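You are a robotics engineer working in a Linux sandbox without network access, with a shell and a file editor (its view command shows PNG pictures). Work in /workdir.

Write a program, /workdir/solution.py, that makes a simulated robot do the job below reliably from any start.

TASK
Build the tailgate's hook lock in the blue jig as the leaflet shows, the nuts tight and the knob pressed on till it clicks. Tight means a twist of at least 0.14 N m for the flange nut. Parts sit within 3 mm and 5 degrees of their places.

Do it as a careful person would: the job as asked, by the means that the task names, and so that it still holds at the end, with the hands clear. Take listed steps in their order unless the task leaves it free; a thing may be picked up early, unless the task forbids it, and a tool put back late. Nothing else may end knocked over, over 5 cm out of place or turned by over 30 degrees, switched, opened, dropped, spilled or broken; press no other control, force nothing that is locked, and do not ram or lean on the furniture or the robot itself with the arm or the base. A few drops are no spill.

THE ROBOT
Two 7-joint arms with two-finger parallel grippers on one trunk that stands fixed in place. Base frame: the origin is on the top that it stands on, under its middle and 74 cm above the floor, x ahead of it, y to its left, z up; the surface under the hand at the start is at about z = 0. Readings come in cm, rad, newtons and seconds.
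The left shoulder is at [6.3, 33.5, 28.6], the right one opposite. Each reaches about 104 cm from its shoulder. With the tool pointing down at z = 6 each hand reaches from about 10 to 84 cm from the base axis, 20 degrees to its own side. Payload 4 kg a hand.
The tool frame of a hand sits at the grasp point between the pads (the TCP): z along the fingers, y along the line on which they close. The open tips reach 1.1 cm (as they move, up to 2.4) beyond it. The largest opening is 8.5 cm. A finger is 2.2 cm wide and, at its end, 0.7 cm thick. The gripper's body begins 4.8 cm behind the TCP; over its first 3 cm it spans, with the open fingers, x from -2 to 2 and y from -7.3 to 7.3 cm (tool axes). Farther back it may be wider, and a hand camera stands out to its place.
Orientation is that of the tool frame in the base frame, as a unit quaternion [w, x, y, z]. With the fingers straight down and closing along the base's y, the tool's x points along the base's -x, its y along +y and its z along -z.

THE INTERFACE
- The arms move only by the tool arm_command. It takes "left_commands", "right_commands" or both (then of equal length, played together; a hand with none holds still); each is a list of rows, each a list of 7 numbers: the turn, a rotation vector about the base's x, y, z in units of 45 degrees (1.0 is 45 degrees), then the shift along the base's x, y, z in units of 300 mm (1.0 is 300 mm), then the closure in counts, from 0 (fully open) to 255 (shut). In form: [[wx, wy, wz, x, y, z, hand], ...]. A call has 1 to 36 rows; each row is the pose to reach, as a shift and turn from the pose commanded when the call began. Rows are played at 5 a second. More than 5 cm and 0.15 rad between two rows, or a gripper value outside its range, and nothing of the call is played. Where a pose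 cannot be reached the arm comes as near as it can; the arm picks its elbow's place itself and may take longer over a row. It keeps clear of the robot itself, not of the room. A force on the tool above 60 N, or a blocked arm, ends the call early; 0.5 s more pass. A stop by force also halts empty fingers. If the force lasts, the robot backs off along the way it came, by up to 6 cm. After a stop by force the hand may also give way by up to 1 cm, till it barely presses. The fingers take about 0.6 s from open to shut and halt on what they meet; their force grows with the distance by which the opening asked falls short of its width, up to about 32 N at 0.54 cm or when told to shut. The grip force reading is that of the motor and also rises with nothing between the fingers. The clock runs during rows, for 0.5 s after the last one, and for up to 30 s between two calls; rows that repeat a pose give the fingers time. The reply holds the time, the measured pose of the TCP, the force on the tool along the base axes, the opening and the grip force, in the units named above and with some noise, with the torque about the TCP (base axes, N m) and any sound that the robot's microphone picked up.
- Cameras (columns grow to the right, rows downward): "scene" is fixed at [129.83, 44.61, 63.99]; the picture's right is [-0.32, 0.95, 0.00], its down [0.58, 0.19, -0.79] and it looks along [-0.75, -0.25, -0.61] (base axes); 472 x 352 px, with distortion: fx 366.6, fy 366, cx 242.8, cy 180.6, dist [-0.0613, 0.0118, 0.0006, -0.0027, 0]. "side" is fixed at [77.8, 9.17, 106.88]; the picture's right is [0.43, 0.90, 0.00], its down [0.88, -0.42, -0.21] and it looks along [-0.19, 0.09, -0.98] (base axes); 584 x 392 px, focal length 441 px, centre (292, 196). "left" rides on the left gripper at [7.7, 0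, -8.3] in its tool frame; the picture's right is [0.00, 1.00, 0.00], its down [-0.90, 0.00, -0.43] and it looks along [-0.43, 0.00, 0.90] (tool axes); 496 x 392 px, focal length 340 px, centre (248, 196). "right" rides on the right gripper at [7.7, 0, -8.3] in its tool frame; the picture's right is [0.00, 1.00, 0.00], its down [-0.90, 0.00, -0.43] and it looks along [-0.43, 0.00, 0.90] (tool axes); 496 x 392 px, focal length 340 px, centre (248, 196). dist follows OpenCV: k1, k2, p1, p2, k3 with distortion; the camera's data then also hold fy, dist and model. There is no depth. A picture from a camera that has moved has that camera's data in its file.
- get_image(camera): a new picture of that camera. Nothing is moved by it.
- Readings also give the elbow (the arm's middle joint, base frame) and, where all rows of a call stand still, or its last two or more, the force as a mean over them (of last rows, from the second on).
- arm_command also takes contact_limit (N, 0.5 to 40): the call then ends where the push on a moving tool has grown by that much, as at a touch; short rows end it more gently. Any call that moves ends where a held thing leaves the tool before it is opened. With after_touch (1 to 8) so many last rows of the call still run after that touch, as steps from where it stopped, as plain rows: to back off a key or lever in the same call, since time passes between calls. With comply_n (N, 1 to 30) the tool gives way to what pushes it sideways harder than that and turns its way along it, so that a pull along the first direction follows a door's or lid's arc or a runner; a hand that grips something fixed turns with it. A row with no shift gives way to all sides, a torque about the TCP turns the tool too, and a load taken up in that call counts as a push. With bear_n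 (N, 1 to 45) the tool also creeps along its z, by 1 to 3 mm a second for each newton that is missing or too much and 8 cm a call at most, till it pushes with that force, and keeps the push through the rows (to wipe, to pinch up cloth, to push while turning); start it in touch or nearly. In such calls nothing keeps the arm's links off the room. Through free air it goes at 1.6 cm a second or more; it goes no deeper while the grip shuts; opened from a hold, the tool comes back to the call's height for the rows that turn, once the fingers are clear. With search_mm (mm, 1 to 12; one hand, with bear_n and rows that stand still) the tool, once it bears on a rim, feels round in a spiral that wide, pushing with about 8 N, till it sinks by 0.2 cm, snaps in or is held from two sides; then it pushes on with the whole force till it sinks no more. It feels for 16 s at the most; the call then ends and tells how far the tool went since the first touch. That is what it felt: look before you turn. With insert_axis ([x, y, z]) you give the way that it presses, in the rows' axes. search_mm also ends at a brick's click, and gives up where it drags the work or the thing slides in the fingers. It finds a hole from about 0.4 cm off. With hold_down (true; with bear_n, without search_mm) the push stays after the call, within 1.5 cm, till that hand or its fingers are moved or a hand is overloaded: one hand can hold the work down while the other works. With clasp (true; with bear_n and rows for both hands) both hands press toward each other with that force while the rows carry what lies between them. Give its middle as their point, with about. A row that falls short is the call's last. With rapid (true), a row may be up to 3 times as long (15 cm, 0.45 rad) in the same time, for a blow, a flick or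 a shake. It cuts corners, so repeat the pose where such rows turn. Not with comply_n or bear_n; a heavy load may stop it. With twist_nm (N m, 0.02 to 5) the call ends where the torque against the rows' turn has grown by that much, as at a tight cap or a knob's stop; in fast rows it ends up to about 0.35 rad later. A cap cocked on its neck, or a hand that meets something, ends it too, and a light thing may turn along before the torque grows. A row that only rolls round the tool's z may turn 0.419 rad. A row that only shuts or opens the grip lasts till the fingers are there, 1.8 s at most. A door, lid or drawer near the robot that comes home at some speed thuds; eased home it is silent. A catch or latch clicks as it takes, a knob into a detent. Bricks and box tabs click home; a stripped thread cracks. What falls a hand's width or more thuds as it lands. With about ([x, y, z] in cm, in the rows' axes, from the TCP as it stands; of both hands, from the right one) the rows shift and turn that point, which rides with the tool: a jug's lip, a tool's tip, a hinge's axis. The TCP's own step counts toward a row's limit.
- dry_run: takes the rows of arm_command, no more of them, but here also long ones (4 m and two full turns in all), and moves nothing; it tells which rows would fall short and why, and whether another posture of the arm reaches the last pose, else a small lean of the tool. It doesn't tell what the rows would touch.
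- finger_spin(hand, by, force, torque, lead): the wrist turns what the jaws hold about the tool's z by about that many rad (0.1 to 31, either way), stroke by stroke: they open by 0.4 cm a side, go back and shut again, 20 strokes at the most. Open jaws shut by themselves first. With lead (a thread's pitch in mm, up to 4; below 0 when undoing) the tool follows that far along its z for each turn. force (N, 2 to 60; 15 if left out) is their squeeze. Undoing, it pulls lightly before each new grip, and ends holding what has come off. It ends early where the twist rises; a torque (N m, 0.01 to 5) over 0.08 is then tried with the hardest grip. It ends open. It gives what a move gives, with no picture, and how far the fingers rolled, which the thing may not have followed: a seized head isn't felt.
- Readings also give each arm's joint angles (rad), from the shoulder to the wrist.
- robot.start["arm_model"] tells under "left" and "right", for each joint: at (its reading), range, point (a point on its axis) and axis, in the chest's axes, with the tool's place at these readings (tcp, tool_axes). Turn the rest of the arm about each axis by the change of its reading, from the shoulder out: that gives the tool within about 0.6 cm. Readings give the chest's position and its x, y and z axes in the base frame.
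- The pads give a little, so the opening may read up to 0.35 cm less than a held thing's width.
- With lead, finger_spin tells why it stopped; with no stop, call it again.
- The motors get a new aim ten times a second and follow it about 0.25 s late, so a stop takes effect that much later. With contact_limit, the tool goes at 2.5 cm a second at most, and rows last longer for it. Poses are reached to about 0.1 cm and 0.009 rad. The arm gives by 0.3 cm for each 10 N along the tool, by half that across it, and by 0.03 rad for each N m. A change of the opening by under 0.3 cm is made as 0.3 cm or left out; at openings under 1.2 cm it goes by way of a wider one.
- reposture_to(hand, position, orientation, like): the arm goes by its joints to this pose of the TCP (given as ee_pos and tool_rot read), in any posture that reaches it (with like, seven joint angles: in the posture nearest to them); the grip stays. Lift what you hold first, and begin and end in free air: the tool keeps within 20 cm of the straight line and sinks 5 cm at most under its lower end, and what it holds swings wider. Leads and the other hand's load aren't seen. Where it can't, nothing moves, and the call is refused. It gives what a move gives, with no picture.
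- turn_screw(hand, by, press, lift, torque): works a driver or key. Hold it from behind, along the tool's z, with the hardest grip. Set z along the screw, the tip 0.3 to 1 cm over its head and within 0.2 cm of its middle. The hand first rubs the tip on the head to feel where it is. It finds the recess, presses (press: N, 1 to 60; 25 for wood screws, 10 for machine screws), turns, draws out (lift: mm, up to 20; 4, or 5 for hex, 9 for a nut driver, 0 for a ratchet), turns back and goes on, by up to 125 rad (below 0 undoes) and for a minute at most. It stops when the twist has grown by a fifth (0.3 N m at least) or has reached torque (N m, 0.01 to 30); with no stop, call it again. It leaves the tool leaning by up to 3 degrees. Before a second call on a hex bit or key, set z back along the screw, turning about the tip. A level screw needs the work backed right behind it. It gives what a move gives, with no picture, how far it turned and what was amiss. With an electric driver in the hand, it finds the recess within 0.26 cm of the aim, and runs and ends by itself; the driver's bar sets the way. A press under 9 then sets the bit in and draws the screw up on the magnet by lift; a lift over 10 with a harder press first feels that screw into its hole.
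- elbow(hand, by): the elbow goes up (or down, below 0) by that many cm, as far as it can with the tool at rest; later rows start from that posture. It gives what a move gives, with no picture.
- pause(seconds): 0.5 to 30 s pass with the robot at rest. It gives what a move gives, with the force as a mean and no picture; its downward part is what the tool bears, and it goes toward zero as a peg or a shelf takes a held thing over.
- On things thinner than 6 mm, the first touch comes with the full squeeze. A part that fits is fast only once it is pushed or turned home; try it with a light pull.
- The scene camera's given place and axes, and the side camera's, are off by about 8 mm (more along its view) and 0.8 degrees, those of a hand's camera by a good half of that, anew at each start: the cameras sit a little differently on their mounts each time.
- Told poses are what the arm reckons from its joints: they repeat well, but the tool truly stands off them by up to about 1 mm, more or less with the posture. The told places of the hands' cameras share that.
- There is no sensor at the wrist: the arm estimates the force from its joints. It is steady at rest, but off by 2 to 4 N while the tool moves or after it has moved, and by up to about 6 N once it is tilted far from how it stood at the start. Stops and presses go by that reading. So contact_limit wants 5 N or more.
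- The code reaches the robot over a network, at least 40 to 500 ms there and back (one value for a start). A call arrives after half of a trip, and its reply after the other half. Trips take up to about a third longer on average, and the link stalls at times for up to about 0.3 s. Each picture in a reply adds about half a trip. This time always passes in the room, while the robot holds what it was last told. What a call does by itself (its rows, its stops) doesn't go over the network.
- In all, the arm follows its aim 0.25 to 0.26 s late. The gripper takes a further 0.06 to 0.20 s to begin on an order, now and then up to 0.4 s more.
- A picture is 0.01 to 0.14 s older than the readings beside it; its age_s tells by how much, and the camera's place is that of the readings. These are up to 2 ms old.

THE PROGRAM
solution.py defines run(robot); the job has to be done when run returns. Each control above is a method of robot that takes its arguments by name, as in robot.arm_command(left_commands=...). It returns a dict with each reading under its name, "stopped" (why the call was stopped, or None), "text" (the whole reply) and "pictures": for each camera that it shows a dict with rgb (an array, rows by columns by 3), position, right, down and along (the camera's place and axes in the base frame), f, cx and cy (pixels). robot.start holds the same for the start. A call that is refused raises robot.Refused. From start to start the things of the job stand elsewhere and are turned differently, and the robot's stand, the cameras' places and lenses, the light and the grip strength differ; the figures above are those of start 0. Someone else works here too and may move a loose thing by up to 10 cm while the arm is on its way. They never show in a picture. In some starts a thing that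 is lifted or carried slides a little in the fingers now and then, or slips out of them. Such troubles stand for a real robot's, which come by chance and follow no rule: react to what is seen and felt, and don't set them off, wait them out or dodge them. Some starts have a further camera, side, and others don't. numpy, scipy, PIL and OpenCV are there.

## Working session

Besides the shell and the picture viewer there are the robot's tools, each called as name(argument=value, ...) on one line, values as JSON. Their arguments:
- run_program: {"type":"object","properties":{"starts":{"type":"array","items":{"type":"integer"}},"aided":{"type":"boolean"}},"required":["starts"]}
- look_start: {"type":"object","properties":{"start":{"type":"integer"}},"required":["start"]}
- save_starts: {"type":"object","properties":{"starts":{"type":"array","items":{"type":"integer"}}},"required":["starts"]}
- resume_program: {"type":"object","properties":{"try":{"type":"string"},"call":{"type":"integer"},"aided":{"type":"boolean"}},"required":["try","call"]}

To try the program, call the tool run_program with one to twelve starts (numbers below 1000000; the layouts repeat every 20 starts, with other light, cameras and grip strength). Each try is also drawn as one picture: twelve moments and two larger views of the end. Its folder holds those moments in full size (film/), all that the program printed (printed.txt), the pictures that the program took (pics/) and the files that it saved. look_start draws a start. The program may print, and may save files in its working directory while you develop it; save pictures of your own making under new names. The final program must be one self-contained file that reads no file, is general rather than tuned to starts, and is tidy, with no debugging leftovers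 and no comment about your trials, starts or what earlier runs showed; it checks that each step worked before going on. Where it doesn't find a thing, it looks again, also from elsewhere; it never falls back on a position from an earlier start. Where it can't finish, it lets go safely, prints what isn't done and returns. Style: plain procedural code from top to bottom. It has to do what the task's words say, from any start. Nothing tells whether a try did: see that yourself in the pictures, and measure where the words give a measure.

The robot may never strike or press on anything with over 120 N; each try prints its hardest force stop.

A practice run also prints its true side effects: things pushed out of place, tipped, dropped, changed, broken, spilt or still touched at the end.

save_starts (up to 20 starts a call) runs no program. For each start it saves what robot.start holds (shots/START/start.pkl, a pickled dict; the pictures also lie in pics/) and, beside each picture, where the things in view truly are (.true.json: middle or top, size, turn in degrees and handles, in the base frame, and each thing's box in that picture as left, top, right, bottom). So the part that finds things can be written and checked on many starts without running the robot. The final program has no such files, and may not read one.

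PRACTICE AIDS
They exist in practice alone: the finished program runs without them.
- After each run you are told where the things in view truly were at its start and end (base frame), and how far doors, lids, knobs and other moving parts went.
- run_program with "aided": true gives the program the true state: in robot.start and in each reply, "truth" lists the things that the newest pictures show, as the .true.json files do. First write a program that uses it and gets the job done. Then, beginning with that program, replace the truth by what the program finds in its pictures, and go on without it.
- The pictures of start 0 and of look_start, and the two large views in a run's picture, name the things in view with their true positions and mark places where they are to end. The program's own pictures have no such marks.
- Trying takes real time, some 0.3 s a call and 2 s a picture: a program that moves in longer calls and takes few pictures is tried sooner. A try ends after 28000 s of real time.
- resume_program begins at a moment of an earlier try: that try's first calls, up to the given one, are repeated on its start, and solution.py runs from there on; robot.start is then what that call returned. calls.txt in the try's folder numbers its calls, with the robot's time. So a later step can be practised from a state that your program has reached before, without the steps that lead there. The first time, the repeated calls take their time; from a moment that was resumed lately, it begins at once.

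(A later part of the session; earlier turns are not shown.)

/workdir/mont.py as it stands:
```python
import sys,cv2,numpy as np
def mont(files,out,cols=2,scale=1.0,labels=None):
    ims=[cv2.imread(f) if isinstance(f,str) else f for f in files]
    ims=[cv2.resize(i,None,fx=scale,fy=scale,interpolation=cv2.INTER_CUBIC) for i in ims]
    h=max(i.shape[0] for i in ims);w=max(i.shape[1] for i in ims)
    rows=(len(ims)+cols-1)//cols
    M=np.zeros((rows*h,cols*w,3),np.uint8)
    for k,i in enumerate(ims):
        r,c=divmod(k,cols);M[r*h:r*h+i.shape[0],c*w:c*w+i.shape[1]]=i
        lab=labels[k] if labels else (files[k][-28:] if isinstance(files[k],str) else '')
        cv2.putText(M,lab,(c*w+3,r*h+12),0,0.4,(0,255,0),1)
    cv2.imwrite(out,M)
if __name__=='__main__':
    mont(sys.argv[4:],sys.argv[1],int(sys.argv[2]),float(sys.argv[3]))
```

run_program(starts=[110,111,112,113,114,115,136,117,118,119,120,121])

```text
start 110: the program ran to its end; ended at 1582 s after 600 calls; force stops 0; side effects: none; picture: runs/037_start110/film.png
truly, at the start (base frame, cm): back plate middle [85.3, 7.1, 2.8], turned -105.0 degrees; lock hook middle [76.7, 24.7, 0.5], turned 179.0 degrees; lock lever middle [90.1, 25.6, 1.4], turned 90.0 degrees; link bar middle [60.3, 28.3, 0.4], turned 67.0 degrees; pivot bush middle [30.3, 25.0, 1.7], turned -142.0 degrees; thrust washer middle [51.0, 31.5, 1.4], turned 180.0 degrees; spacer collar middle [24.9, 27.0, 0.9], turned 81.0 degrees; pivot bush middle [35.3, 36.1, 1.7], turned -142.0 degrees; thrust washer middle [45.0, 31.5, 1.4], turned 180.0 degrees; spacer collar middle [-0.3, 23.5, 0.9], turned 47.0 degrees; link pin middle [22.0, 33.0, 3.9], turned -180.0 degrees; rubber buffer middle [39.6, 5.1,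 1.7], turned -38.0 degrees; cover plate middle [19.9, 8.1, 1.2], turned -180.0 degrees; safety pin middle [32.8, 19.5, 1.3], turned -100.0 degrees; flange nut middle [25.2, 20.6, 0.7], turned -2.0 degrees; flange nut middle [44.6, 3.6, 0.7], turned -147.0 degrees
truly, at the end (base frame, cm): back plate middle [49.2, 15.8, 3.8], turned 180.0 degrees; lock hook middle [57.9, 16.5, 2.2], turned 180.0 degrees; lock lever middle [42.2, 17.0, 3.1], turned -180.0 degrees; link bar middle [50.0, 19.0, 3.1], turned -180.0 degrees; pivot bush middle [45.8, 15.7, 3.0], turned -148.0 degrees; thrust washer middle [54.1, 15.7, 1.5], turned -11.0 degrees; spacer collar middle [54.2, 15.7, 3.6], turned 47.0 degrees; pivot bush middle [54.2, 15.7, 2.9], turned 11.0 degrees; thrust washer middle [45.7, 15.7, 1.5], turned -50.0 degrees; spacer collar middle [45.7, 15.8, 3.6], turned -178.0 degrees; link pin middle [46.6, 18.9, 3.1], turned 31.0 degrees; rubber buffer middle [50.0, 13.1, 3.0], turned -23.0 degrees; cover plate middle [48.7, 16.1, 5.8], turned 179.0 degrees; safety pin middle [42.7, 15.7, 4.0], turned 101.0 degrees; flange nut middle [49.9, 13.1, 5.6], turned -48.0 degrees; flange nut middle [54.2, 15.7, 5.6], turned 71.0 degrees
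The lock is built.

start 111: the program ran to its end; ended at 1440 s after 561 calls; force stops 0; side effects: none; picture: runs/037_start111/film.png
truly, at the start (base frame, cm): back plate middle [87.8, 4.8, 2.8], turned 29.0 degrees; lock hook middle [73.0, 30.1, 0.5], turned 8.0 degrees; lock lever middle [86.3, 28.4, 1.4], turned 76.0 degrees; link bar middle [62.5, 29.8, 0.4], turned -112.0 degrees; pivot bush middle [44.7, 34.2, 1.7], turned -7.0 degrees; thrust washer middle [56.0, 31.5, 1.4], turned 180.0 degrees; spacer collar middle [38.6, 35.2, 0.9], turned 122.0 degrees; link pin middle [32.5, 33.0, 3.9], turned 180.0 degrees; pivot bush middle [56.7, 6.1, 1.7], turned -60.0 degrees; thrust washer middle [49.7, 31.6, 1.4], turned 179.0 degrees; spacer collar middle [15.8, 25.4, 0.9], turned 101.0 degrees; link pin middle [27.0, 33.0, 3.9], turned -180.0 degrees; rubber buffer middle [11.3, 19.4, 1.7], turned 45.0 degrees; cover plate middle [26.3, 10.4, 1.2], turned 10.0 degrees; safety pin middle [5.1, 20.4, 0.8], turned -14.0 degrees; flange nut middle [46.0, 3.3, 0.7], turned -163.0 degrees
truly, at the end (base frame, cm): back plate middle [54.2, 15.8, 3.8], turned -180.0 degrees; lock hook middle [62.9, 16.5, 2.2], turned -180.0 degrees; lock lever middle [47.3, 17.0, 3.1], turned -179.0 degrees; link bar middle [55.0, 19.0, 3.1], turned -180.0 degrees; thrust washer middle [59.2, 15.7, 1.5], turned 0.0 degrees; link pin middle [51.6, 19.0, 3.1], turned 82.0 degrees; pivot bush middle [50.8, 15.7, 3.0], turned -4.0 degrees; thrust washer middle [50.8, 15.7, 1.5], turned 15.0 degrees; spacer collar middle [50.7, 15.7, 3.6], turned 176.0 degrees; link pin middle [58.3, 19.0, 3.1], turned 121.0 degrees; rubber buffer middle [55.0, 13.1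, 3.0], turned 34.0 degrees; cover plate middle [53.7, 16.1, 5.8], turned 180.0 degrees; safety pin middle [47.8, 15.7, 4.0], turned 59.0 degrees; flange nut middle [59.2, 15.7, 5.6], turned 13.0 degrees; flange nut middle [50.8, 15.7, 5.6], turned -166.0 degrees; flange nut middle [55.0, 13.1, 5.6], turned 131.0 degrees
The lock is built.

start 112: the program ran to its end; ended at 1474 s after 538 calls; force stops 0; side effects: none; picture: runs/037_start112/film.png
truly, at the start (base frame, cm): back plate middle [14.2, 0.6, 2.8], turned -62.0 degrees; lock hook middle [22.8, -28.0, 0.5], turned 33.0 degrees; lock lever middle [31.6, -7.0, 1.4], turned 60.0 degrees; link bar middle [37.8, -31.1, 0.4], turned 81.0 degrees; pivot bush middle [53.5, -26.1, 1.7], turned -173.0 degrees; thrust washer middle [49.0, -31.5, 1.4], turned 0.0 degrees; spacer collar middle [98.9, -7.8, 0.9], turned -48.0 degrees; link pin middle [72.5, -33.0, 3.9], turned 0.0 degrees; pivot bush middle [76.8, -28.0, 1.7], turned -122.0 degrees; thrust washer middle [54.8, -31.0, 1.4], turned 1.0 degrees; spacer collar middle [79.8, -23.5, 0.9], turned 58.0 degrees; link pin middle [78.0, -33.0, 3.9], turned 0.0 degrees; rubber buffer middle [60.9, -1.3, 1.7], turned 156.0 degrees; cover plate middle [85.5, -8.3, 1.2], turned -118.0 degrees; safety pin middle [65.2, -30.2, 0.8], turned -153.0 degrees; flange nut middle [70.8, -10.3, 0.7], turned 91.0 degrees
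truly, at the end (base frame, cm): back plate middle [50.8, -15.9, 3.8], turned 0.0 degrees; lock hook middle [42.0, -16.5, 2.2], turned 1.0 degrees; lock lever middle [57.8, -17.1, 3.1], turned -1.0 degrees; link bar middle [50.0, -18.9, 3.1], turned -180.0 degrees; pivot bush middle [45.8, -15.7, 3.0], turned -35.0 degrees; thrust washer middle [54.2, -15.7, 1.5], turned -157.0 degrees; spacer collar middle [54.3, -15.7, 3.6], turned 24.0 degrees; pivot bush middle [54.2, -15.7, 3.0], turned 162.0 degrees; thrust washer middle [45.7, -15.7, 1.5], turned -1.0 degrees; spacer collar middle [45.8, -15.7, 3.6], turned 149.0 degrees; rubber buffer middle [50.0, -13.1, 3.0], turned 153.0 degrees; cover plate middle [51.3, -16.2, 5.8], turned -1.0 degrees; safety pin middle [57.4, -15.8, 4.0], turned 77.0 degrees; flange nut middle [54.2, -15.7, 5.6], turned -168.0 degrees; flange nut middle [50.1, -13.1, 5.6], turned 131.0 degrees; flange nut middle [45.8, -15.7, 5.6], turned 74.0 degrees
The lock is built.

start 113: the program ran to its end; ended at 1642 s after 651 calls; force stops 0; side effects: none; picture: runs/037_start113/film.png
truly, at the start (base frame, cm): back plate middle [17.5, -3.6, 2.8], turned 46.0 degrees; lock hook middle [13.7, -21.5, 0.5], turned 93.0 degrees; lock lever middle [28.4, -30.3, 1.4], turned -19.0 degrees; link bar middle [38.7, -5.7, 0.4], turned -138.0 degrees; pivot bush middle [42.3, -33.2, 1.7], turned 169.0 degrees; thrust washer middle [49.0, -32.0, 1.4], turned 9.0 degrees; spacer collar middle [89.9, -26.7, 0.9], turned 55.0 degrees; link pin middle [72.5, -33.0, 3.9], turned 0.0 degrees; pivot bush middle [76.2, -2.4, 1.7], turned -25.0 degrees; thrust washer middle [55.3, -31.8, 1.4], turned 2.0 degrees; spacer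 collar middle [74.4, -6.6, 0.9], turned 73.0 degrees; link pin middle [78.0, -33.0, 3.9], turned 0.0 degrees; rubber buffer middle [53.0, -2.9, 1.7], turned 139.0 degrees; cover plate middle [75.0, -15.0, 1.2], turned 4.0 degrees; safety pin middle [60.9, -33.4, 0.8], turned 37.0 degrees; flange nut middle [75.9, -38.1, 0.7], turned -20.0 degrees
truly, at the end (base frame, cm): back plate middle [50.8, -15.9, 3.8], turned 0.0 degrees; lock hook middle [42.1, -16.4, 2.2], turned 0.0 degrees; lock lever middle [57.8, -17.1, 3.1], turned 1.0 degrees; link bar middle [50.1, -19.0, 3.1], turned 179.0 degrees; pivot bush middle [45.8, -15.7, 2.9], turned -127.0 degrees; thrust washer middle [54.2, -15.8, 1.5], turned -170.0 degrees; spacer collar middle [54.2, -15.9, 3.6], turned 150.0 degrees; link pin middle [46.7, -18.9, 3.1], turned 168.0 degrees; pivot bush middle [54.2, -15.8, 3.0], turned 56.0 degrees; thrust washer middle [45.8, -15.7, 1.5], turned 180.0 degrees; spacer collar middle [45.9, -15.7, 3.6], turned 111.0 degrees; link pin middle [53.5, -19.0, 3.1], turned -166.0 degrees; rubber buffer middle [50.0, -13.2, 2.9], turned -11.0 degrees; cover plate middle [51.3, -16.2, 5.8], turned 0.0 degrees; safety pin middle [57.4, -15.8, 4.0], turned 108.0 degrees; flange nut middle [54.2, -15.8, 5.6], turned 75.0 degrees
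The lock is built.

start 114: the program ran to its end; ended at 1472 s after 546 calls; force stops 0; side effects: none; picture: runs/037_start114/film.png
truly, at the start (base frame, cm): back plate middle [86.4, 9.0, 2.8], turned -159.0 degrees; lock hook middle [77.1, 27.1, 0.5], turned 176.0 degrees; lock lever middle [79.9, 36.2, 1.4], turned -174.0 degrees; link bar middle [68.9, 9.4, 0.4], turned 35.0 degrees; pivot bush middle [15.6, 22.8, 1.7], turned 155.0 degrees; thrust washer middle [51.0, 31.5, 1.4], turned 180.0 degrees; spacer collar middle [10.6, 26.0, 0.9], turned -138.0 degrees; link pin middle [27.5, 33.0, 3.9], turned 180.0 degrees; pivot bush middle [58.1, 28.0, 1.7], turned -152.0 degrees; thrust washer middle [45.4, 31.9, 1.4], turned -175.0 degrees; spacer collar middle [32.2, 35.9, 0.9], turned -75.0 degrees; link pin middle [22.0, 33.0, 3.9], turned -180.0 degrees; rubber buffer middle [65.8, 37.4, 1.7], turned -95.0 degrees; cover plate middle [14.6, -3.5, 1.2], turned -143.0 degrees; safety pin middle [36.9, 30.5, 0.8], turned -51.0 degrees; flange nut middle [24.1, 25.6, 0.7], turned 31.0 degrees
truly, at the end (base frame, cm): back plate middle [49.2, 15.9, 3.8], turned 180.0 degrees; lock hook middle [58.0, 16.4, 2.2], turned -180.0 degrees; lock lever middle [42.4, 17.1, 3.1], turned 180.0 degrees; link bar middle [50.1, 18.9, 3.1], turned -180.0 degrees; pivot bush middle [45.9, 15.7, 3.0], turned -78.0 degrees; thrust washer middle [54.2, 15.7, 1.5], turned 179.0 degrees; spacer collar middle [45.9, 15.7, 3.6], turned -5.0 degrees; link pin middle [46.7, 18.9, 3.1], turned 48.0 degrees; thrust washer middle [45.8, 15.8, 1.5], turned 15.0 degrees; rubber buffer middle [50.0, 13.1, 3.0], turned 71.0 degrees; cover plate middle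 [48.8, 16.2, 5.8], turned 179.0 degrees; safety pin middle [42.8, 15.8, 4.0], turned 180.0 degrees; flange nut middle [50.0, 13.1, 5.6], turned -107.0 degrees; flange nut middle [45.8, 15.7, 5.6], turned -46.0 degrees; flange nut middle [54.2, 15.7, 5.6], turned 72.0 degrees; lever knob middle [37.9, 15.8, 4.6], turned -34.0 degrees
The lock is built.

start 115: the program ran to its end; ended at 1572 s after 580 calls; force stops 0; side effects: none; picture: runs/037_start115/film.png
truly, at the start (base frame, cm): back plate middle [78.0, 7.3, 2.8], turned -9.0 degrees; lock hook middle [73.8, 22.9, 0.5], turned -122.0 degrees; lock lever middle [90.8, 24.2, 1.4], turned -116.0 degrees; link bar middle [55.6, 36.1, 0.4], turned -11.0 degrees; pivot bush middle [28.4, 20.7, 1.7], turned 42.0 degrees; thrust washer middle [51.0, 31.5, 1.4], turned 180.0 degrees; spacer collar middle [8.7, 0.8, 0.9], turned -164.0 degrees; link pin middle [27.5, 33.0, 3.9], turned 180.0 degrees; pivot bush middle [11.7, 25.3, 1.7], turned 43.0 degrees; thrust washer middle [45.0, 31.5, 1.4], turned 180.0 degrees; spacer collar middle [23.5, -4.5, 0.9], turned -169.0 degrees; link pin middle [22.0, 33.0, 3.9], turned -180.0 degrees; rubber buffer middle [57.1, 27.6, 1.7], turned -8.0 degrees; cover plate middle [22.8, 7.6, 1.2], turned -178.0 degrees; safety pin middle [30.6, 27.6, 0.8], turned -102.0 degrees; flange nut middle [39.8, 25.8, 0.7], turned -52.0 degrees
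truly, at the end (base frame, cm): back plate middle [49.2, 15.8, 3.8], turned -180.0 degrees; lock hook middle [57.9, 16.4, 2.2], turned 179.0 degrees; lock lever middle [42.3, 17.0, 3.1], turned 180.0 degrees; link bar middle [50.0, 18.9, 3.1], turned 1.0 degrees; pivot bush middle [54.1, 15.7, 2.9], turned 47.0 degrees; thrust washer middle [54.2, 15.7, 1.5], turned 74.0 degrees; spacer collar middle [45.8, 15.7, 3.6], turned -79.0 degrees; link pin middle [53.4, 18.9, 3.1], turned 124.0 degrees; pivot bush middle [45.8, 15.7, 3.0], turned 47.0 degrees; thrust washer middle [45.8, 15.7, 1.5], turned 29.0 degrees; spacer collar middle [54.1, 15.7, 3.6], turned -46.0 degrees; link pin middle [46.6, 18.9, 3.1], turned 32.0 degrees; rubber buffer middle [50.0, 13.0, 3.0], turned 112.0 degrees; cover plate middle [48.7, 16.1, 5.8], turned 180.0 degrees; safety pin middle [42.7, 15.7, 4.0], turned -50.0 degrees; flange nut middle [45.8, 15.7, 5.6], turned 134.0 degrees
The lock is built.

start 136: the program ran to its end; ended at 1462 s after 584 calls; force stops 0; side effects: none; picture: runs/037_start136/film.png
truly, at the start (base frame, cm): back plate middle [23.9, -7.4, 2.8], turned 9.0 degrees; lock hook middle [27.0, -27.7, 0.5], turned -74.0 degrees; lock lever middle [5.9, -20.9, 1.4], turned 169.0 degrees; link bar middle [59.2, -33.6, 0.4], turned 111.0 degrees; pivot bush middle [43.7, -33.4, 1.7], turned 125.0 degrees; thrust washer middle [49.0, -31.5, 1.4], turned 0.0 degrees; spacer collar middle [76.2, -20.4, 0.9], turned 59.0 degrees; link pin middle [72.5, -33.0, 3.9], turned 0.0 degrees; pivot bush middle [65.2, -23.7, 1.7], turned 41.0 degrees; thrust washer middle [55.0, -31.5, 1.4], turned 0.0 degrees; spacer collar middle [72.2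, -28.4, 0.9], turned 169.0 degrees; link pin middle [78.0, -33.0, 3.9], turned 0.0 degrees; rubber buffer middle [85.5, -23.1, 1.7], turned -76.0 degrees; cover plate middle [80.5, -1.1, 1.2], turned 173.0 degrees; safety pin middle [88.0, -17.7, 0.8], turned 134.0 degrees; flange nut middle [66.1, -34.9, 0.7], turned 28.0 degrees
truly, at the end (base frame, cm): back plate middle [50.7, -15.9, 3.8], turned 0.0 degrees; lock hook middle [42.0, -16.5, 2.2], turned -1.0 degrees; lock lever middle [57.6, -17.1, 3.1], turned 0.0 degrees; link bar middle [50.0, -19.0, 3.1], turned 0.0 degrees; pivot bush middle [45.8, -15.8, 3.0], turned 17.0 degrees; thrust washer middle [54.1, -15.8, 1.5], turned -166.0 degrees; spacer collar middle [54.1, -15.8, 3.6], turned -2.0 degrees; link pin middle [46.6, -19.0, 3.1], turned 105.0 degrees; pivot bush middle [54.1, -15.8, 3.0], turned 68.0 degrees; thrust washer middle [45.8, -15.8, 1.5], turned -166.0 degrees; spacer collar middle [45.8, -15.8, 3.6], turned -13.0 degrees; link pin middle [53.3, -19.0, 3.1], turned -164.0 degrees; rubber buffer middle [50.0, -13.2, 2.9], turned -131.0 degrees; cover plate middle [51.3, -16.2, 5.8], turned 0.0 degrees; safety pin middle [57.2, -15.8, 4.0], turned -139.0 degrees; flange nut middle [45.7, -15.8, 5.6], turned 134.0 degrees
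The lock is built.

start 117: the program ran to its end; ended at 1507 s after 576 calls; force stops 0; side effects: none; picture: runs/037_start117/film.png
truly, at the start (base frame, cm): back plate middle [15.8, -8.7, 2.8], turned -177.0 degrees; lock hook middle [23.7, -23.7, 0.5], turned -7.0 degrees; lock lever middle [19.7, -34.7, 1.4], turned 158.0 degrees; link bar middle [36.5, -29.9, 0.4], turned -167.0 degrees; pivot bush middle [81.6, -14.1, 1.7], turned 53.0 degrees; thrust washer middle [49.0, -31.5, 1.4], turned 0.0 degrees; spacer collar middle [55.1, -5.4, 0.9], turned 154.0 degrees; link pin middle [72.5, -33.0, 3.9], turned 0.0 degrees; pivot bush middle [68.9, -19.8, 1.7], turned 62.0 degrees; thrust washer middle [55.0, -31.5, 1.4], turned 0.0 degrees; spacer collar middle [74.3, -19.5, 0.9], turned -1.0 degrees; link pin middle [78.0, -33.0, 3.9], turned 0.0 degrees; rubber buffer middle [69.4, -25.9, 1.7], turned -80.0 degrees; cover plate middle [80.0, 4.8, 1.2], turned 79.0 degrees; safety pin middle [75.3, -26.9, 0.8], turned -22.0 degrees; flange nut middle [92.3, -34.5, 0.7], turned -166.0 degrees
truly, at the end (base frame, cm): back plate middle [50.8, -15.9, 3.8], turned 0.0 degrees; lock hook middle [42.0, -16.4, 2.2], turned -1.0 degrees; lock lever middle [57.9, -17.1, 3.1], turned 0.0 degrees; link bar middle [50.1, -19.0, 3.1], turned 0.0 degrees; pivot bush middle [54.3, -15.8, 3.0], turned 163.0 degrees; thrust washer middle [54.2, -15.7, 1.5], turned -150.0 degrees; spacer collar middle [45.8, -15.7, 3.6], turned 128.0 degrees; link pin middle [46.6, -19.0, 3.1], turned -170.0 degrees; pivot bush middle [45.8, -15.8, 2.9], turned -110.0 degrees; thrust washer middle [45.9, -15.7, 1.5], turned 152.0 degrees; spacer collar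 middle [54.3, -15.8, 3.6], turned -45.0 degrees; link pin middle [53.5, -19.0, 3.1], turned -99.0 degrees; rubber buffer middle [50.0, -13.2, 3.0], turned 116.0 degrees; cover plate middle [51.4, -16.3, 5.8], turned 0.0 degrees; safety pin middle [57.4, -15.8, 4.0], turned 166.0 degrees; flange nut middle [50.0, -13.2, 5.6], turned -107.0 degrees
The lock is built.

start 118: the program ran to its end; ended at 1737 s after 579 calls; force stops 0; side effects: none; picture: runs/037_start118/film.png
truly, at the start (base frame, cm): back plate middle [78.1, 8.4, 2.8], turned -173.0 degrees; lock hook middle [73.5, 21.0, 0.5], turned -176.0 degrees; lock lever middle [83.3, 31.9, 1.4], turned -155.0 degrees; link bar middle [71.0, 35.3, 0.4], turned -138.0 degrees; pivot bush middle [57.4, 24.5, 1.7], turned 156.0 degrees; thrust washer middle [51.0, 31.5, 1.4], turned 180.0 degrees; spacer collar middle [39.9, 25.7, 0.9], turned 143.0 degrees; link pin middle [27.5, 33.0, 3.9], turned 180.0 degrees; pivot bush middle [25.2, 23.1, 1.7], turned 89.0 degrees; thrust washer middle [45.0, 31.5, 1.4], turned 180.0 degrees; spacer collar middle [9.9, 10.3, 0.9], turned -38.0 degrees; link pin middle [22.0, 33.0, 3.9], turned -180.0 degrees; rubber buffer middle [15.5, 23.6, 1.7], turned -122.0 degrees; cover plate middle [22.9, 11.9, 1.2], turned -4.0 degrees; safety pin middle [1.2, 9.4, 0.8], turned -112.0 degrees; flange nut middle [5.9, 25.6, 0.7], turned -80.0 degrees
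truly, at the end (base frame, cm): back plate middle [49.2, 15.8, 3.8], turned 180.0 degrees; lock hook middle [58.0, 16.4, 2.2], turned 180.0 degrees; lock lever middle [42.2, 17.0, 3.1], turned 180.0 degrees; link bar middle [50.1, 18.9, 3.1], turned 180.0 degrees; pivot bush middle [54.2, 15.7, 2.9], turned 45.0 degrees; thrust washer middle [54.2, 15.7, 1.5], turned 136.0 degrees; spacer collar middle [54.2, 15.7, 3.6], turned -21.0 degrees; link pin middle [46.6, 18.9, 3.1], turned 47.0 degrees; pivot bush middle [45.7, 15.7, 3.0], turned 90.0 degrees; thrust washer middle [45.7, 15.6, 1.5], turned 30.0 degrees; spacer collar middle [45.7, 15.7, 3.6], turned 49.0 degrees; link pin middle [53.4, 18.9, 3.1], turned 152.0 degrees; rubber buffer middle [50.0, 13.0, 3.0], turned -168.0 degrees; cover plate middle [48.7, 16.1, 5.8], turned 180.0 degrees; safety pin middle [42.7, 15.7, 4.0], turned 124.0 degrees; flange nut middle [50.0, 13.1, 5.6], turned -109.0 degrees
The lock is built.

start 119: the program ran to its end; ended at 1746 s after 579 calls; force stops 0; side effects: none; picture: runs/037_start119/film.png
truly, at the start (base frame, cm): back plate middle [79.6, 7.9, 2.8], turned -98.0 degrees; lock hook middle [69.5, 29.3, 0.5], turned 24.0 degrees; lock lever middle [87.7, 23.7, 1.4], turned -45.0 degrees; link bar middle [84.8, 34.4, 0.4], turned 11.0 degrees; pivot bush middle [60.2, 27.5, 1.7], turned -150.0 degrees; thrust washer middle [51.0, 31.5, 1.4], turned 180.0 degrees; spacer collar middle [20.3, 20.5, 0.9], turned 165.0 degrees; link pin middle [27.5, 33.0, 3.9], turned 180.0 degrees; pivot bush middle [46.6, 36.5, 1.7], turned 60.0 degrees; thrust washer middle [44.5, 31.3, 1.4], turned -178.0 degrees; spacer collar middle [50.5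, 24.0, 0.9], turned 96.0 degrees; link pin middle [22.0, 33.0, 3.9], turned -180.0 degrees; rubber buffer middle [30.9, 15.4, 1.7], turned 44.0 degrees; cover plate middle [19.6, 4.8, 1.2], turned -82.0 degrees; safety pin middle [36.2, 28.7, 0.8], turned -55.0 degrees; flange nut middle [26.1, 25.8, 0.7], turned 90.0 degrees
truly, at the end (base frame, cm): back plate middle [49.2, 15.9, 3.8], turned 180.0 degrees; lock hook middle [57.9, 16.4, 2.2], turned 180.0 degrees; lock lever middle [42.2, 17.0, 3.1], turned 179.0 degrees; link bar middle [49.9, 18.9, 3.1], turned 2.0 degrees; pivot bush middle [54.2, 15.7, 2.9], turned -152.0 degrees; thrust washer middle [54.1, 15.7, 1.5], turned 60.0 degrees; spacer collar middle [45.8, 15.7, 3.6], turned 134.0 degrees; link pin middle [46.6, 18.8, 3.1], turned 46.0 degrees; pivot bush middle [45.8, 15.7, 2.9], turned -62.0 degrees; thrust washer middle [45.8, 15.8, 1.5], turned 30.0 degrees; spacer collar middle [54.2, 15.7, 3.6], turned -97.0 degrees; link pin middle [53.3, 19.0, 3.1], turned 148.0 degrees; rubber buffer middle [50.0, 13.1, 3.0], turned -123.0 degrees; cover plate middle [48.7, 16.2, 5.8], turned 179.0 degrees; safety pin middle [42.7, 15.8, 4.0], turned 161.0 degrees; flange nut middle [45.8, 15.7, 5.6], turned 70.0 degrees
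The lock is built.

start 120: the program ran to its end; ended at 1549 s after 569 calls; force stops 0; side effects: none; picture: runs/037_start120/film.png
truly, at the start (base frame, cm): back plate middle [82.4, -2.2, 2.8], turned 140.0 degrees; lock hook middle [88.6, 16.7, 0.5], turned -33.0 degrees; lock lever middle [84.0, 30.6, 1.4], turned 149.0 degrees; link bar middle [70.0, 22.5, 0.4], turned 111.0 degrees; pivot bush middle [36.1, 32.9, 1.7], turned 175.0 degrees; thrust washer middle [51.0, 31.5, 1.4], turned 180.0 degrees; spacer collar middle [39.8, 36.2, 0.9], turned -83.0 degrees; link pin middle [27.5, 33.0, 3.9], turned 180.0 degrees; pivot bush middle [41.4, 24.6, 1.7], turned 140.0 degrees; thrust washer middle [45.0, 31.5, 1.4], turned 180.0 degrees; spacer collar middle [8.2, 11.0, 0.9], turned 162.0 degrees; link pin middle [22.0, 33.0, 3.9], turned -180.0 degrees; rubber buffer middle [55.3, 4.6, 1.7], turned -59.0 degrees; cover plate middle [23.6, 16.3, 1.2], turned -176.0 degrees; safety pin middle [12.4, 20.2, 0.8], turned 0.0 degrees; flange nut middle [56.5, 26.0, 0.7], turned -85.0 degrees
truly, at the end (base frame, cm): back plate middle [49.2, 15.9, 3.8], turned 180.0 degrees; lock hook middle [58.0, 16.5, 2.2], turned 180.0 degrees; lock lever middle [42.3, 17.1, 3.1], turned 179.0 degrees; link bar middle [50.0, 18.9, 3.1], turned -179.0 degrees; pivot bush middle [45.9, 15.7, 3.0], turned -23.0 degrees; thrust washer middle [54.3, 15.7, 1.5], turned -15.0 degrees; spacer collar middle [54.2, 15.8, 3.6], turned 93.0 degrees; link pin middle [53.4, 19.0, 3.1], turned 119.0 degrees; pivot bush middle [54.2, 15.7, 3.0], turned -68.0 degrees; thrust washer middle [45.9, 15.8, 1.5], turned -1.0 degrees; spacer collar middle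 [45.8, 15.7, 3.6], turned -95.0 degrees; link pin middle [46.7, 18.8, 3.1], turned 31.0 degrees; rubber buffer middle [50.1, 13.1, 3.0], turned -76.0 degrees; cover plate middle [48.7, 16.2, 5.8], turned 180.0 degrees; safety pin middle [42.8, 15.8, 4.0], turned 164.0 degrees; flange nut middle [54.2, 15.7, 5.6], turned -166.0 degrees
The lock is built.

start 121: the program ran to its end; ended at 1569 s after 627 calls; force stops 0; side effects: none; picture: runs/037_start121/film.png
truly, at the start (base frame, cm): back plate middle [19.9, -9.0, 2.8], turned 29.0 degrees; lock hook middle [32.2, -31.9, 0.5], turned 155.0 degrees; lock lever middle [18.0, -25.6, 1.4], turned -81.0 degrees; link bar middle [63.6, -38.4, 0.4], turned -8.0 degrees; pivot bush middle [62.3, -3.7, 1.7], turned 140.0 degrees; thrust washer middle [49.0, -31.5, 1.4], turned 0.0 degrees; spacer collar middle [60.4, -29.1, 0.9], turned -56.0 degrees; link pin middle [72.5, -33.0, 3.9], turned 0.0 degrees; pivot bush middle [61.4, -33.5, 1.7], turned 107.0 degrees; thrust washer middle [54.5, -31.1, 1.4], turned -2.0 degrees; spacer collar middle [100.1, -24.7, 0.9], turned -17.0 degrees; link pin middle [78.0, -33.0, 3.9], turned 0.0 degrees; rubber buffer middle [32.7, -19.9, 1.7], turned -72.0 degrees; cover plate middle [77.5, -11.9, 1.2], turned -166.0 degrees; safety pin middle [92.5, -26.3, 0.8], turned 89.0 degrees; flange nut middle [65.7, -27.1, 0.7], turned 72.0 degrees
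truly, at the end (base frame, cm): back plate middle [50.8, -15.9, 3.8], turned 0.0 degrees; lock hook middle [42.1, -16.5, 2.2], turned 0.0 degrees; lock lever middle [57.8, -17.1, 3.1], turned 1.0 degrees; link bar middle [50.1, -19.0, 3.1], turned -2.0 degrees; pivot bush middle [54.2, -15.8, 3.0], turned -78.0 degrees; thrust washer middle [54.2, -15.8, 1.5], turned 14.0 degrees; spacer collar middle [45.8, -15.7, 3.6], turned -65.0 degrees; thrust washer middle [45.8, -15.7, 1.5], turned 151.0 degrees; spacer collar middle [54.2, -15.8, 3.6], turned 85.0 degrees; rubber buffer middle [50.0, -13.2, 3.0], turned 51.0 degrees; cover plate middle [51.3, -16.2, 5.8], turned 0.0 degrees; safety pin middle [57.3, -15.8, 4.0], turned -122.0 degrees; flange nut middle [45.8, -15.7, 5.6], turned -109.0 degrees; flange nut middle [54.2, -15.8, 5.6], turned 74.0 degrees; flange nut middle [50.0, -13.2, 5.6], turned 131.0 degrees; lever knob middle [62.2, -15.8, 4.6], turned -53.0 degrees
The lock is built.
```

```bash
cd /workdir; ls runs/037_start110/pics | tail -8; cat > t_end.py <<'E'
import glob, cv2, numpy as np, json
from mont import mont
ims=[];lab=[]
for d in sorted(glob.glob('runs/037_*')):
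    L=[l.split() for l in open(d+'/calls.txt')]
    fs=sorted(glob.glob(d+'/pics/*.png'),key=lambda f:int(f.split('/')[-1].split('_')[0]))
    hand=fs[len(fs)//2].split('_')[-1]
    hs=[f for f in fs if f.endswith(('left.png','right.png'))]
    print(d, [f.split('/')[-1] for f in hs[-6:]], sum(l[-1]=='finger_spin' for l in L))
E
python t_end.py; cat runs/037_start110/pics/$(ls runs/037_start110/pics | grep json | tail -1) | head -c 600; md5sum solution.py runs/037_start110/solution.py
```

```text
647_left.json
647_left.png
649_left.json
649_left.png
651_left.json
651_left.png
653_left.json
653_left.png
runs/037_start110 ['637_left.png', '641_left.png', '647_left.png', '649_left.png', '651_left.png', '653_left.png'] 9
runs/037_start111 ['604_left.png', '606_left.png', '608_left.png', '610_left.png', '612_left.png', '614_left.png'] 9
runs/037_start112 ['573_right.png', '578_right.png', '585_right.png', '587_right.png', '589_right.png', '591_right.png'] 9
runs/037_start113 ['688_right.png', '691_right.png', '699_right.png', '701_right.png', '703_right.png', '705_right.png'] 9
runs/037_start114 ['583_left.png', '587_left.png', '593_left.png', '595_left.png', '597_left.png', '599_left.png'] 9
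runs/037_start115 ['618_left.png', '622_left.png', '628_left.png', '630_left.png', '632_left.png', '634_left.png'] 9
runs/037_start117 ['611_right.png', '615_right.png', '623_right.png', '625_right.png', '627_right.png', '629_right.png'] 9
runs/037_start118 ['625_left.png', '627_left.png', '629_left.png', '631_left.png', '633_left.png', '635_left.png'] 9
runs/037_start119 ['623_left.png', '625_left.png', '627_left.png', '629_left.png', '631_left.png', '633_left.png'] 9
runs/037_start120 ['615_left.png', '617_left.png', '619_left.png', '621_left.png', '623_left.png', '625_left.png'] 9
runs/037_start121 ['672_right.png', '674_right.png', '676_right.png', '678_right.png', '680_right.png', '682_right.png'] 9
runs/037_start136 ['628_right.png', '630_right.png', '632_right.png', '634_right.png', '636_right.png', '638_right.png'] 9
{"position": [53.1, 5.37, 30.37], "right": [-0.9655, -0.2601, 0.0044], "down": [-0.2326, 0.8705, 0.4337], "along": [-0.1166, 0.4177, -0.9011], "f": 340.0, "cx": 248.0, "cy": 196.0, "age_s": 0.107}8393989be62d763211d8cc8d1d11f925  solution.py
8393989be62d763211d8cc8d1d11f925  runs/037_start110/solution.py
```

```bash
cd /workdir; cat > t_end.py <<'E'
import glob, cv2, numpy as np, json
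from mont import mont
ims=[];lab=[]
for d in sorted(glob.glob('runs/037_*')):
    fs=sorted(glob.glob(d+'/pics/*.png'),key=lambda f:int(f.split('/')[-1].split('_')[0]))
    hs=[f for f in fs if f.endswith(('left.png','right.png'))]
    ims.append(cv2.convertScaleAbs(cv2.imread(hs[-1]),alpha=1.15)); lab.append(d.split('start')[-1])
mont(ims,'/workdir/v/a.png',4,1,lab)
E
python t_end.py; grep -c "left the tool" runs/036_*/log.txt; grep -h -o "sound[^|]*\|thud[^|]*" runs/036_*/log.txt | sort | uniq -c | sort -rn | head -5; grep -h "finger" runs/036_*/log.txt | grep -c "torque asked"; grep -h "# pressed" runs/036_*/log.txt | grep -c True
```

```text
runs/036_start100/log.txt:1
runs/036_start101/log.txt:5
runs/036_start102/log.txt:3
runs/036_start103/log.txt:0
runs/036_start104/log.txt:0
runs/036_start105/log.txt:0
runs/036_start106/log.txt:0
runs/036_start107/log.txt:0
runs/036_start108/log.txt:0
runs/036_start109/log.txt:2
runs/036_start116/log.txt:0
runs/036_start92/log.txt:0
      1 thud
36
12
```

View /workdir/v/a.png

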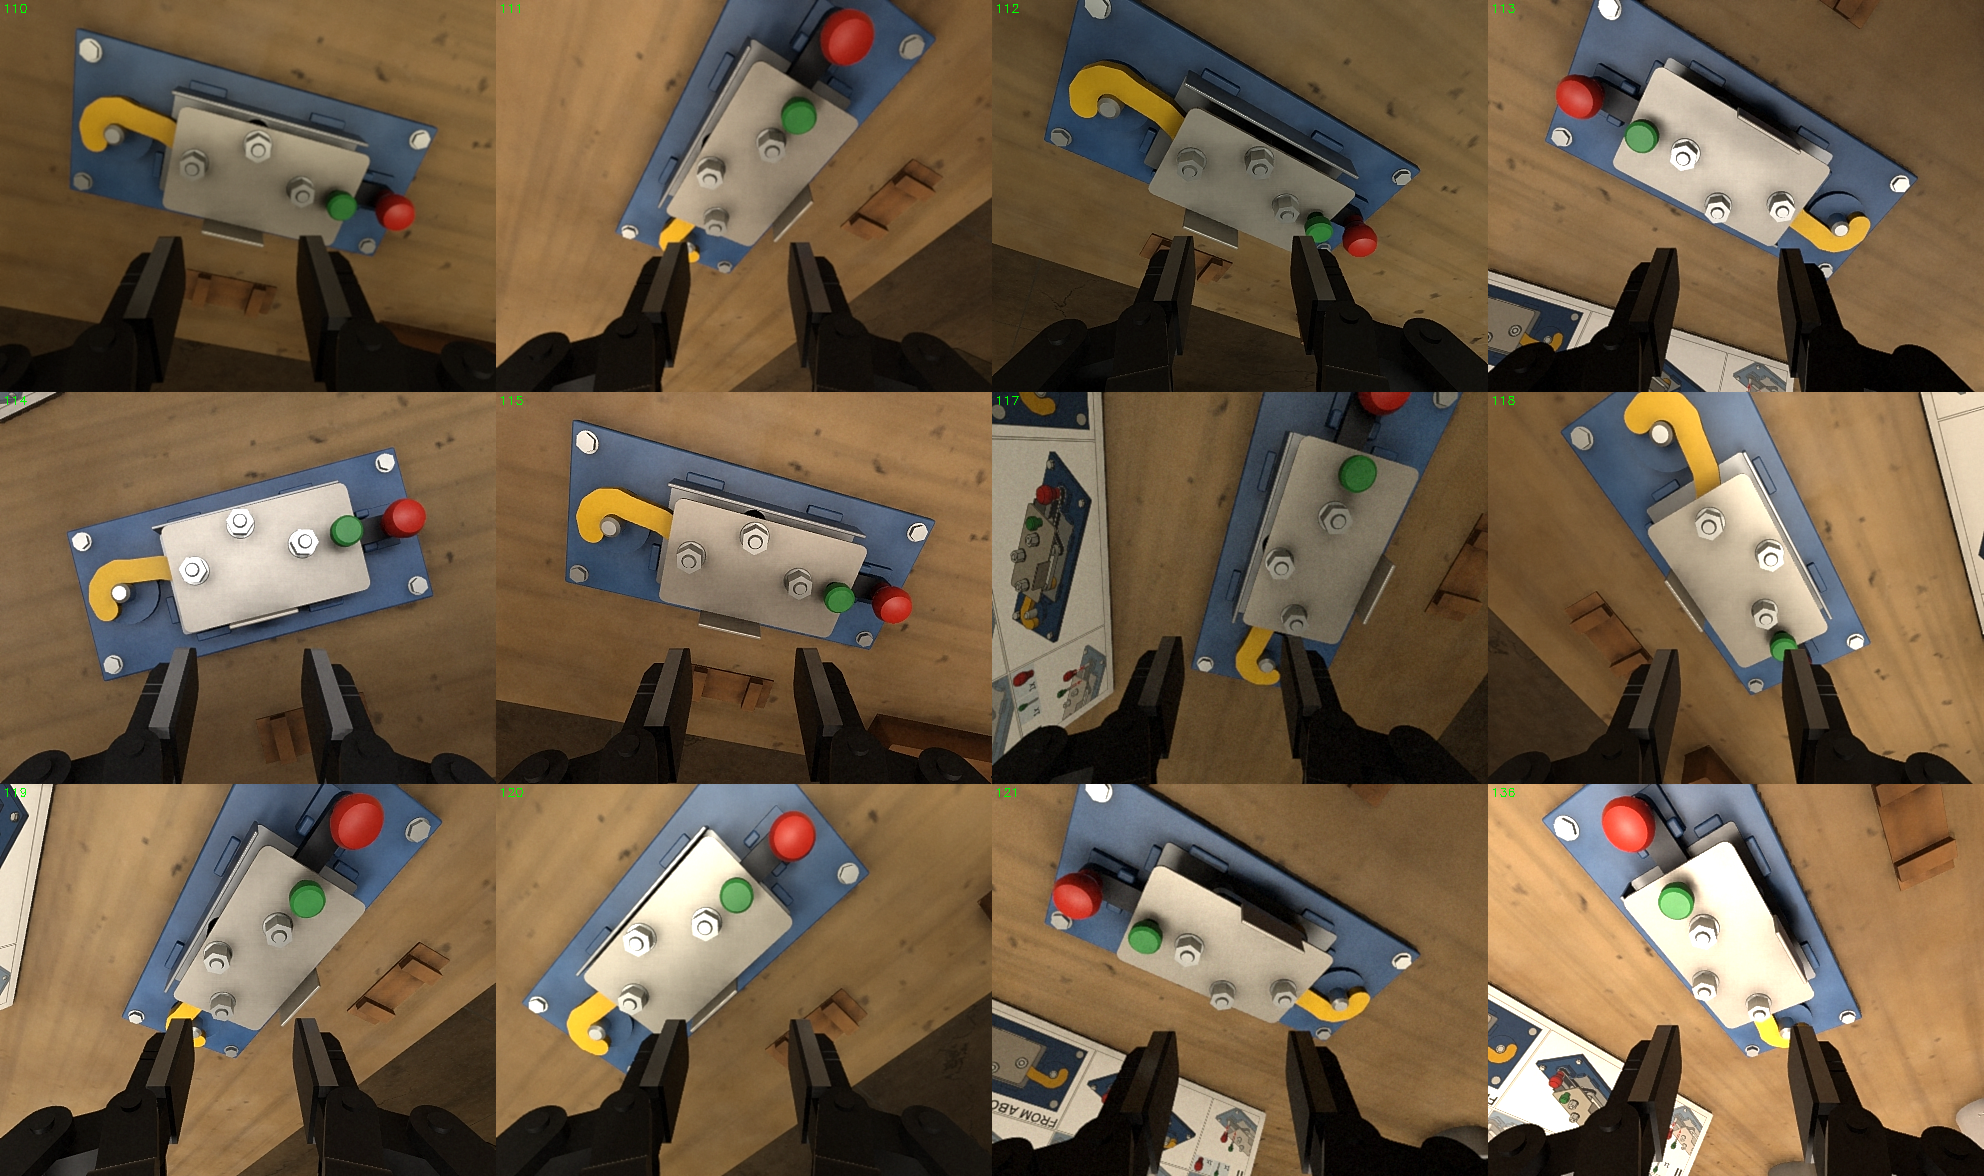

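```bash
cd /workdir; python - <<'E'
import cv2
from mont import mont
mont([cv2.imread(f'runs/037_start118/pics/{n}_left.png') for n in (629,631,633)],'/workdir/v/a.png',3,1,['629','631','633'])
E
md5sum solution.py final_037.py; grep -B1 -A1 thud runs/036_*/log.txt | cut -c1-260
```

```text
8393989be62d763211d8cc8d1d11f925  solution.py
8393989be62d763211d8cc8d1d11f925  final_037.py
runs/036_start101/log.txt-   # grip link pin 0.843 [ 0.001  0.006 -0.001 -0.    -0.     0.   ] 0.82
runs/036_start101/log.txt:572 t=1222.1 repost   -> [45.04, -24.03, 23.4] F [0.3, 0.0, -0.7] T [0.12, 0.13, 0.21] op 0.0 35.4 stopped: the held thing left the tool | heard: thud
runs/036_start101/log.txt-   # SLIPPED link pin [ 44.045 -24.205  22.201]
```

View /workdir/v/a.png

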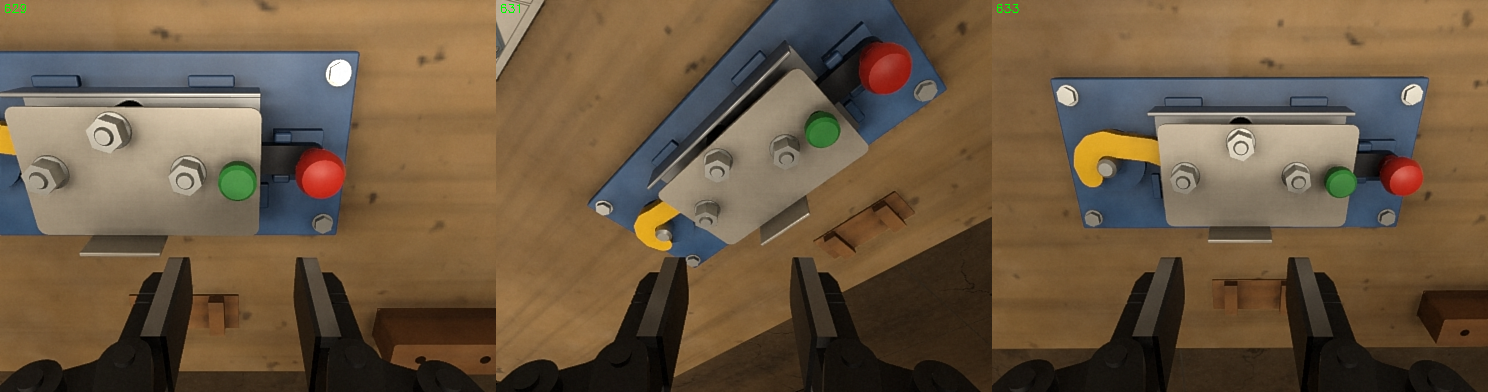

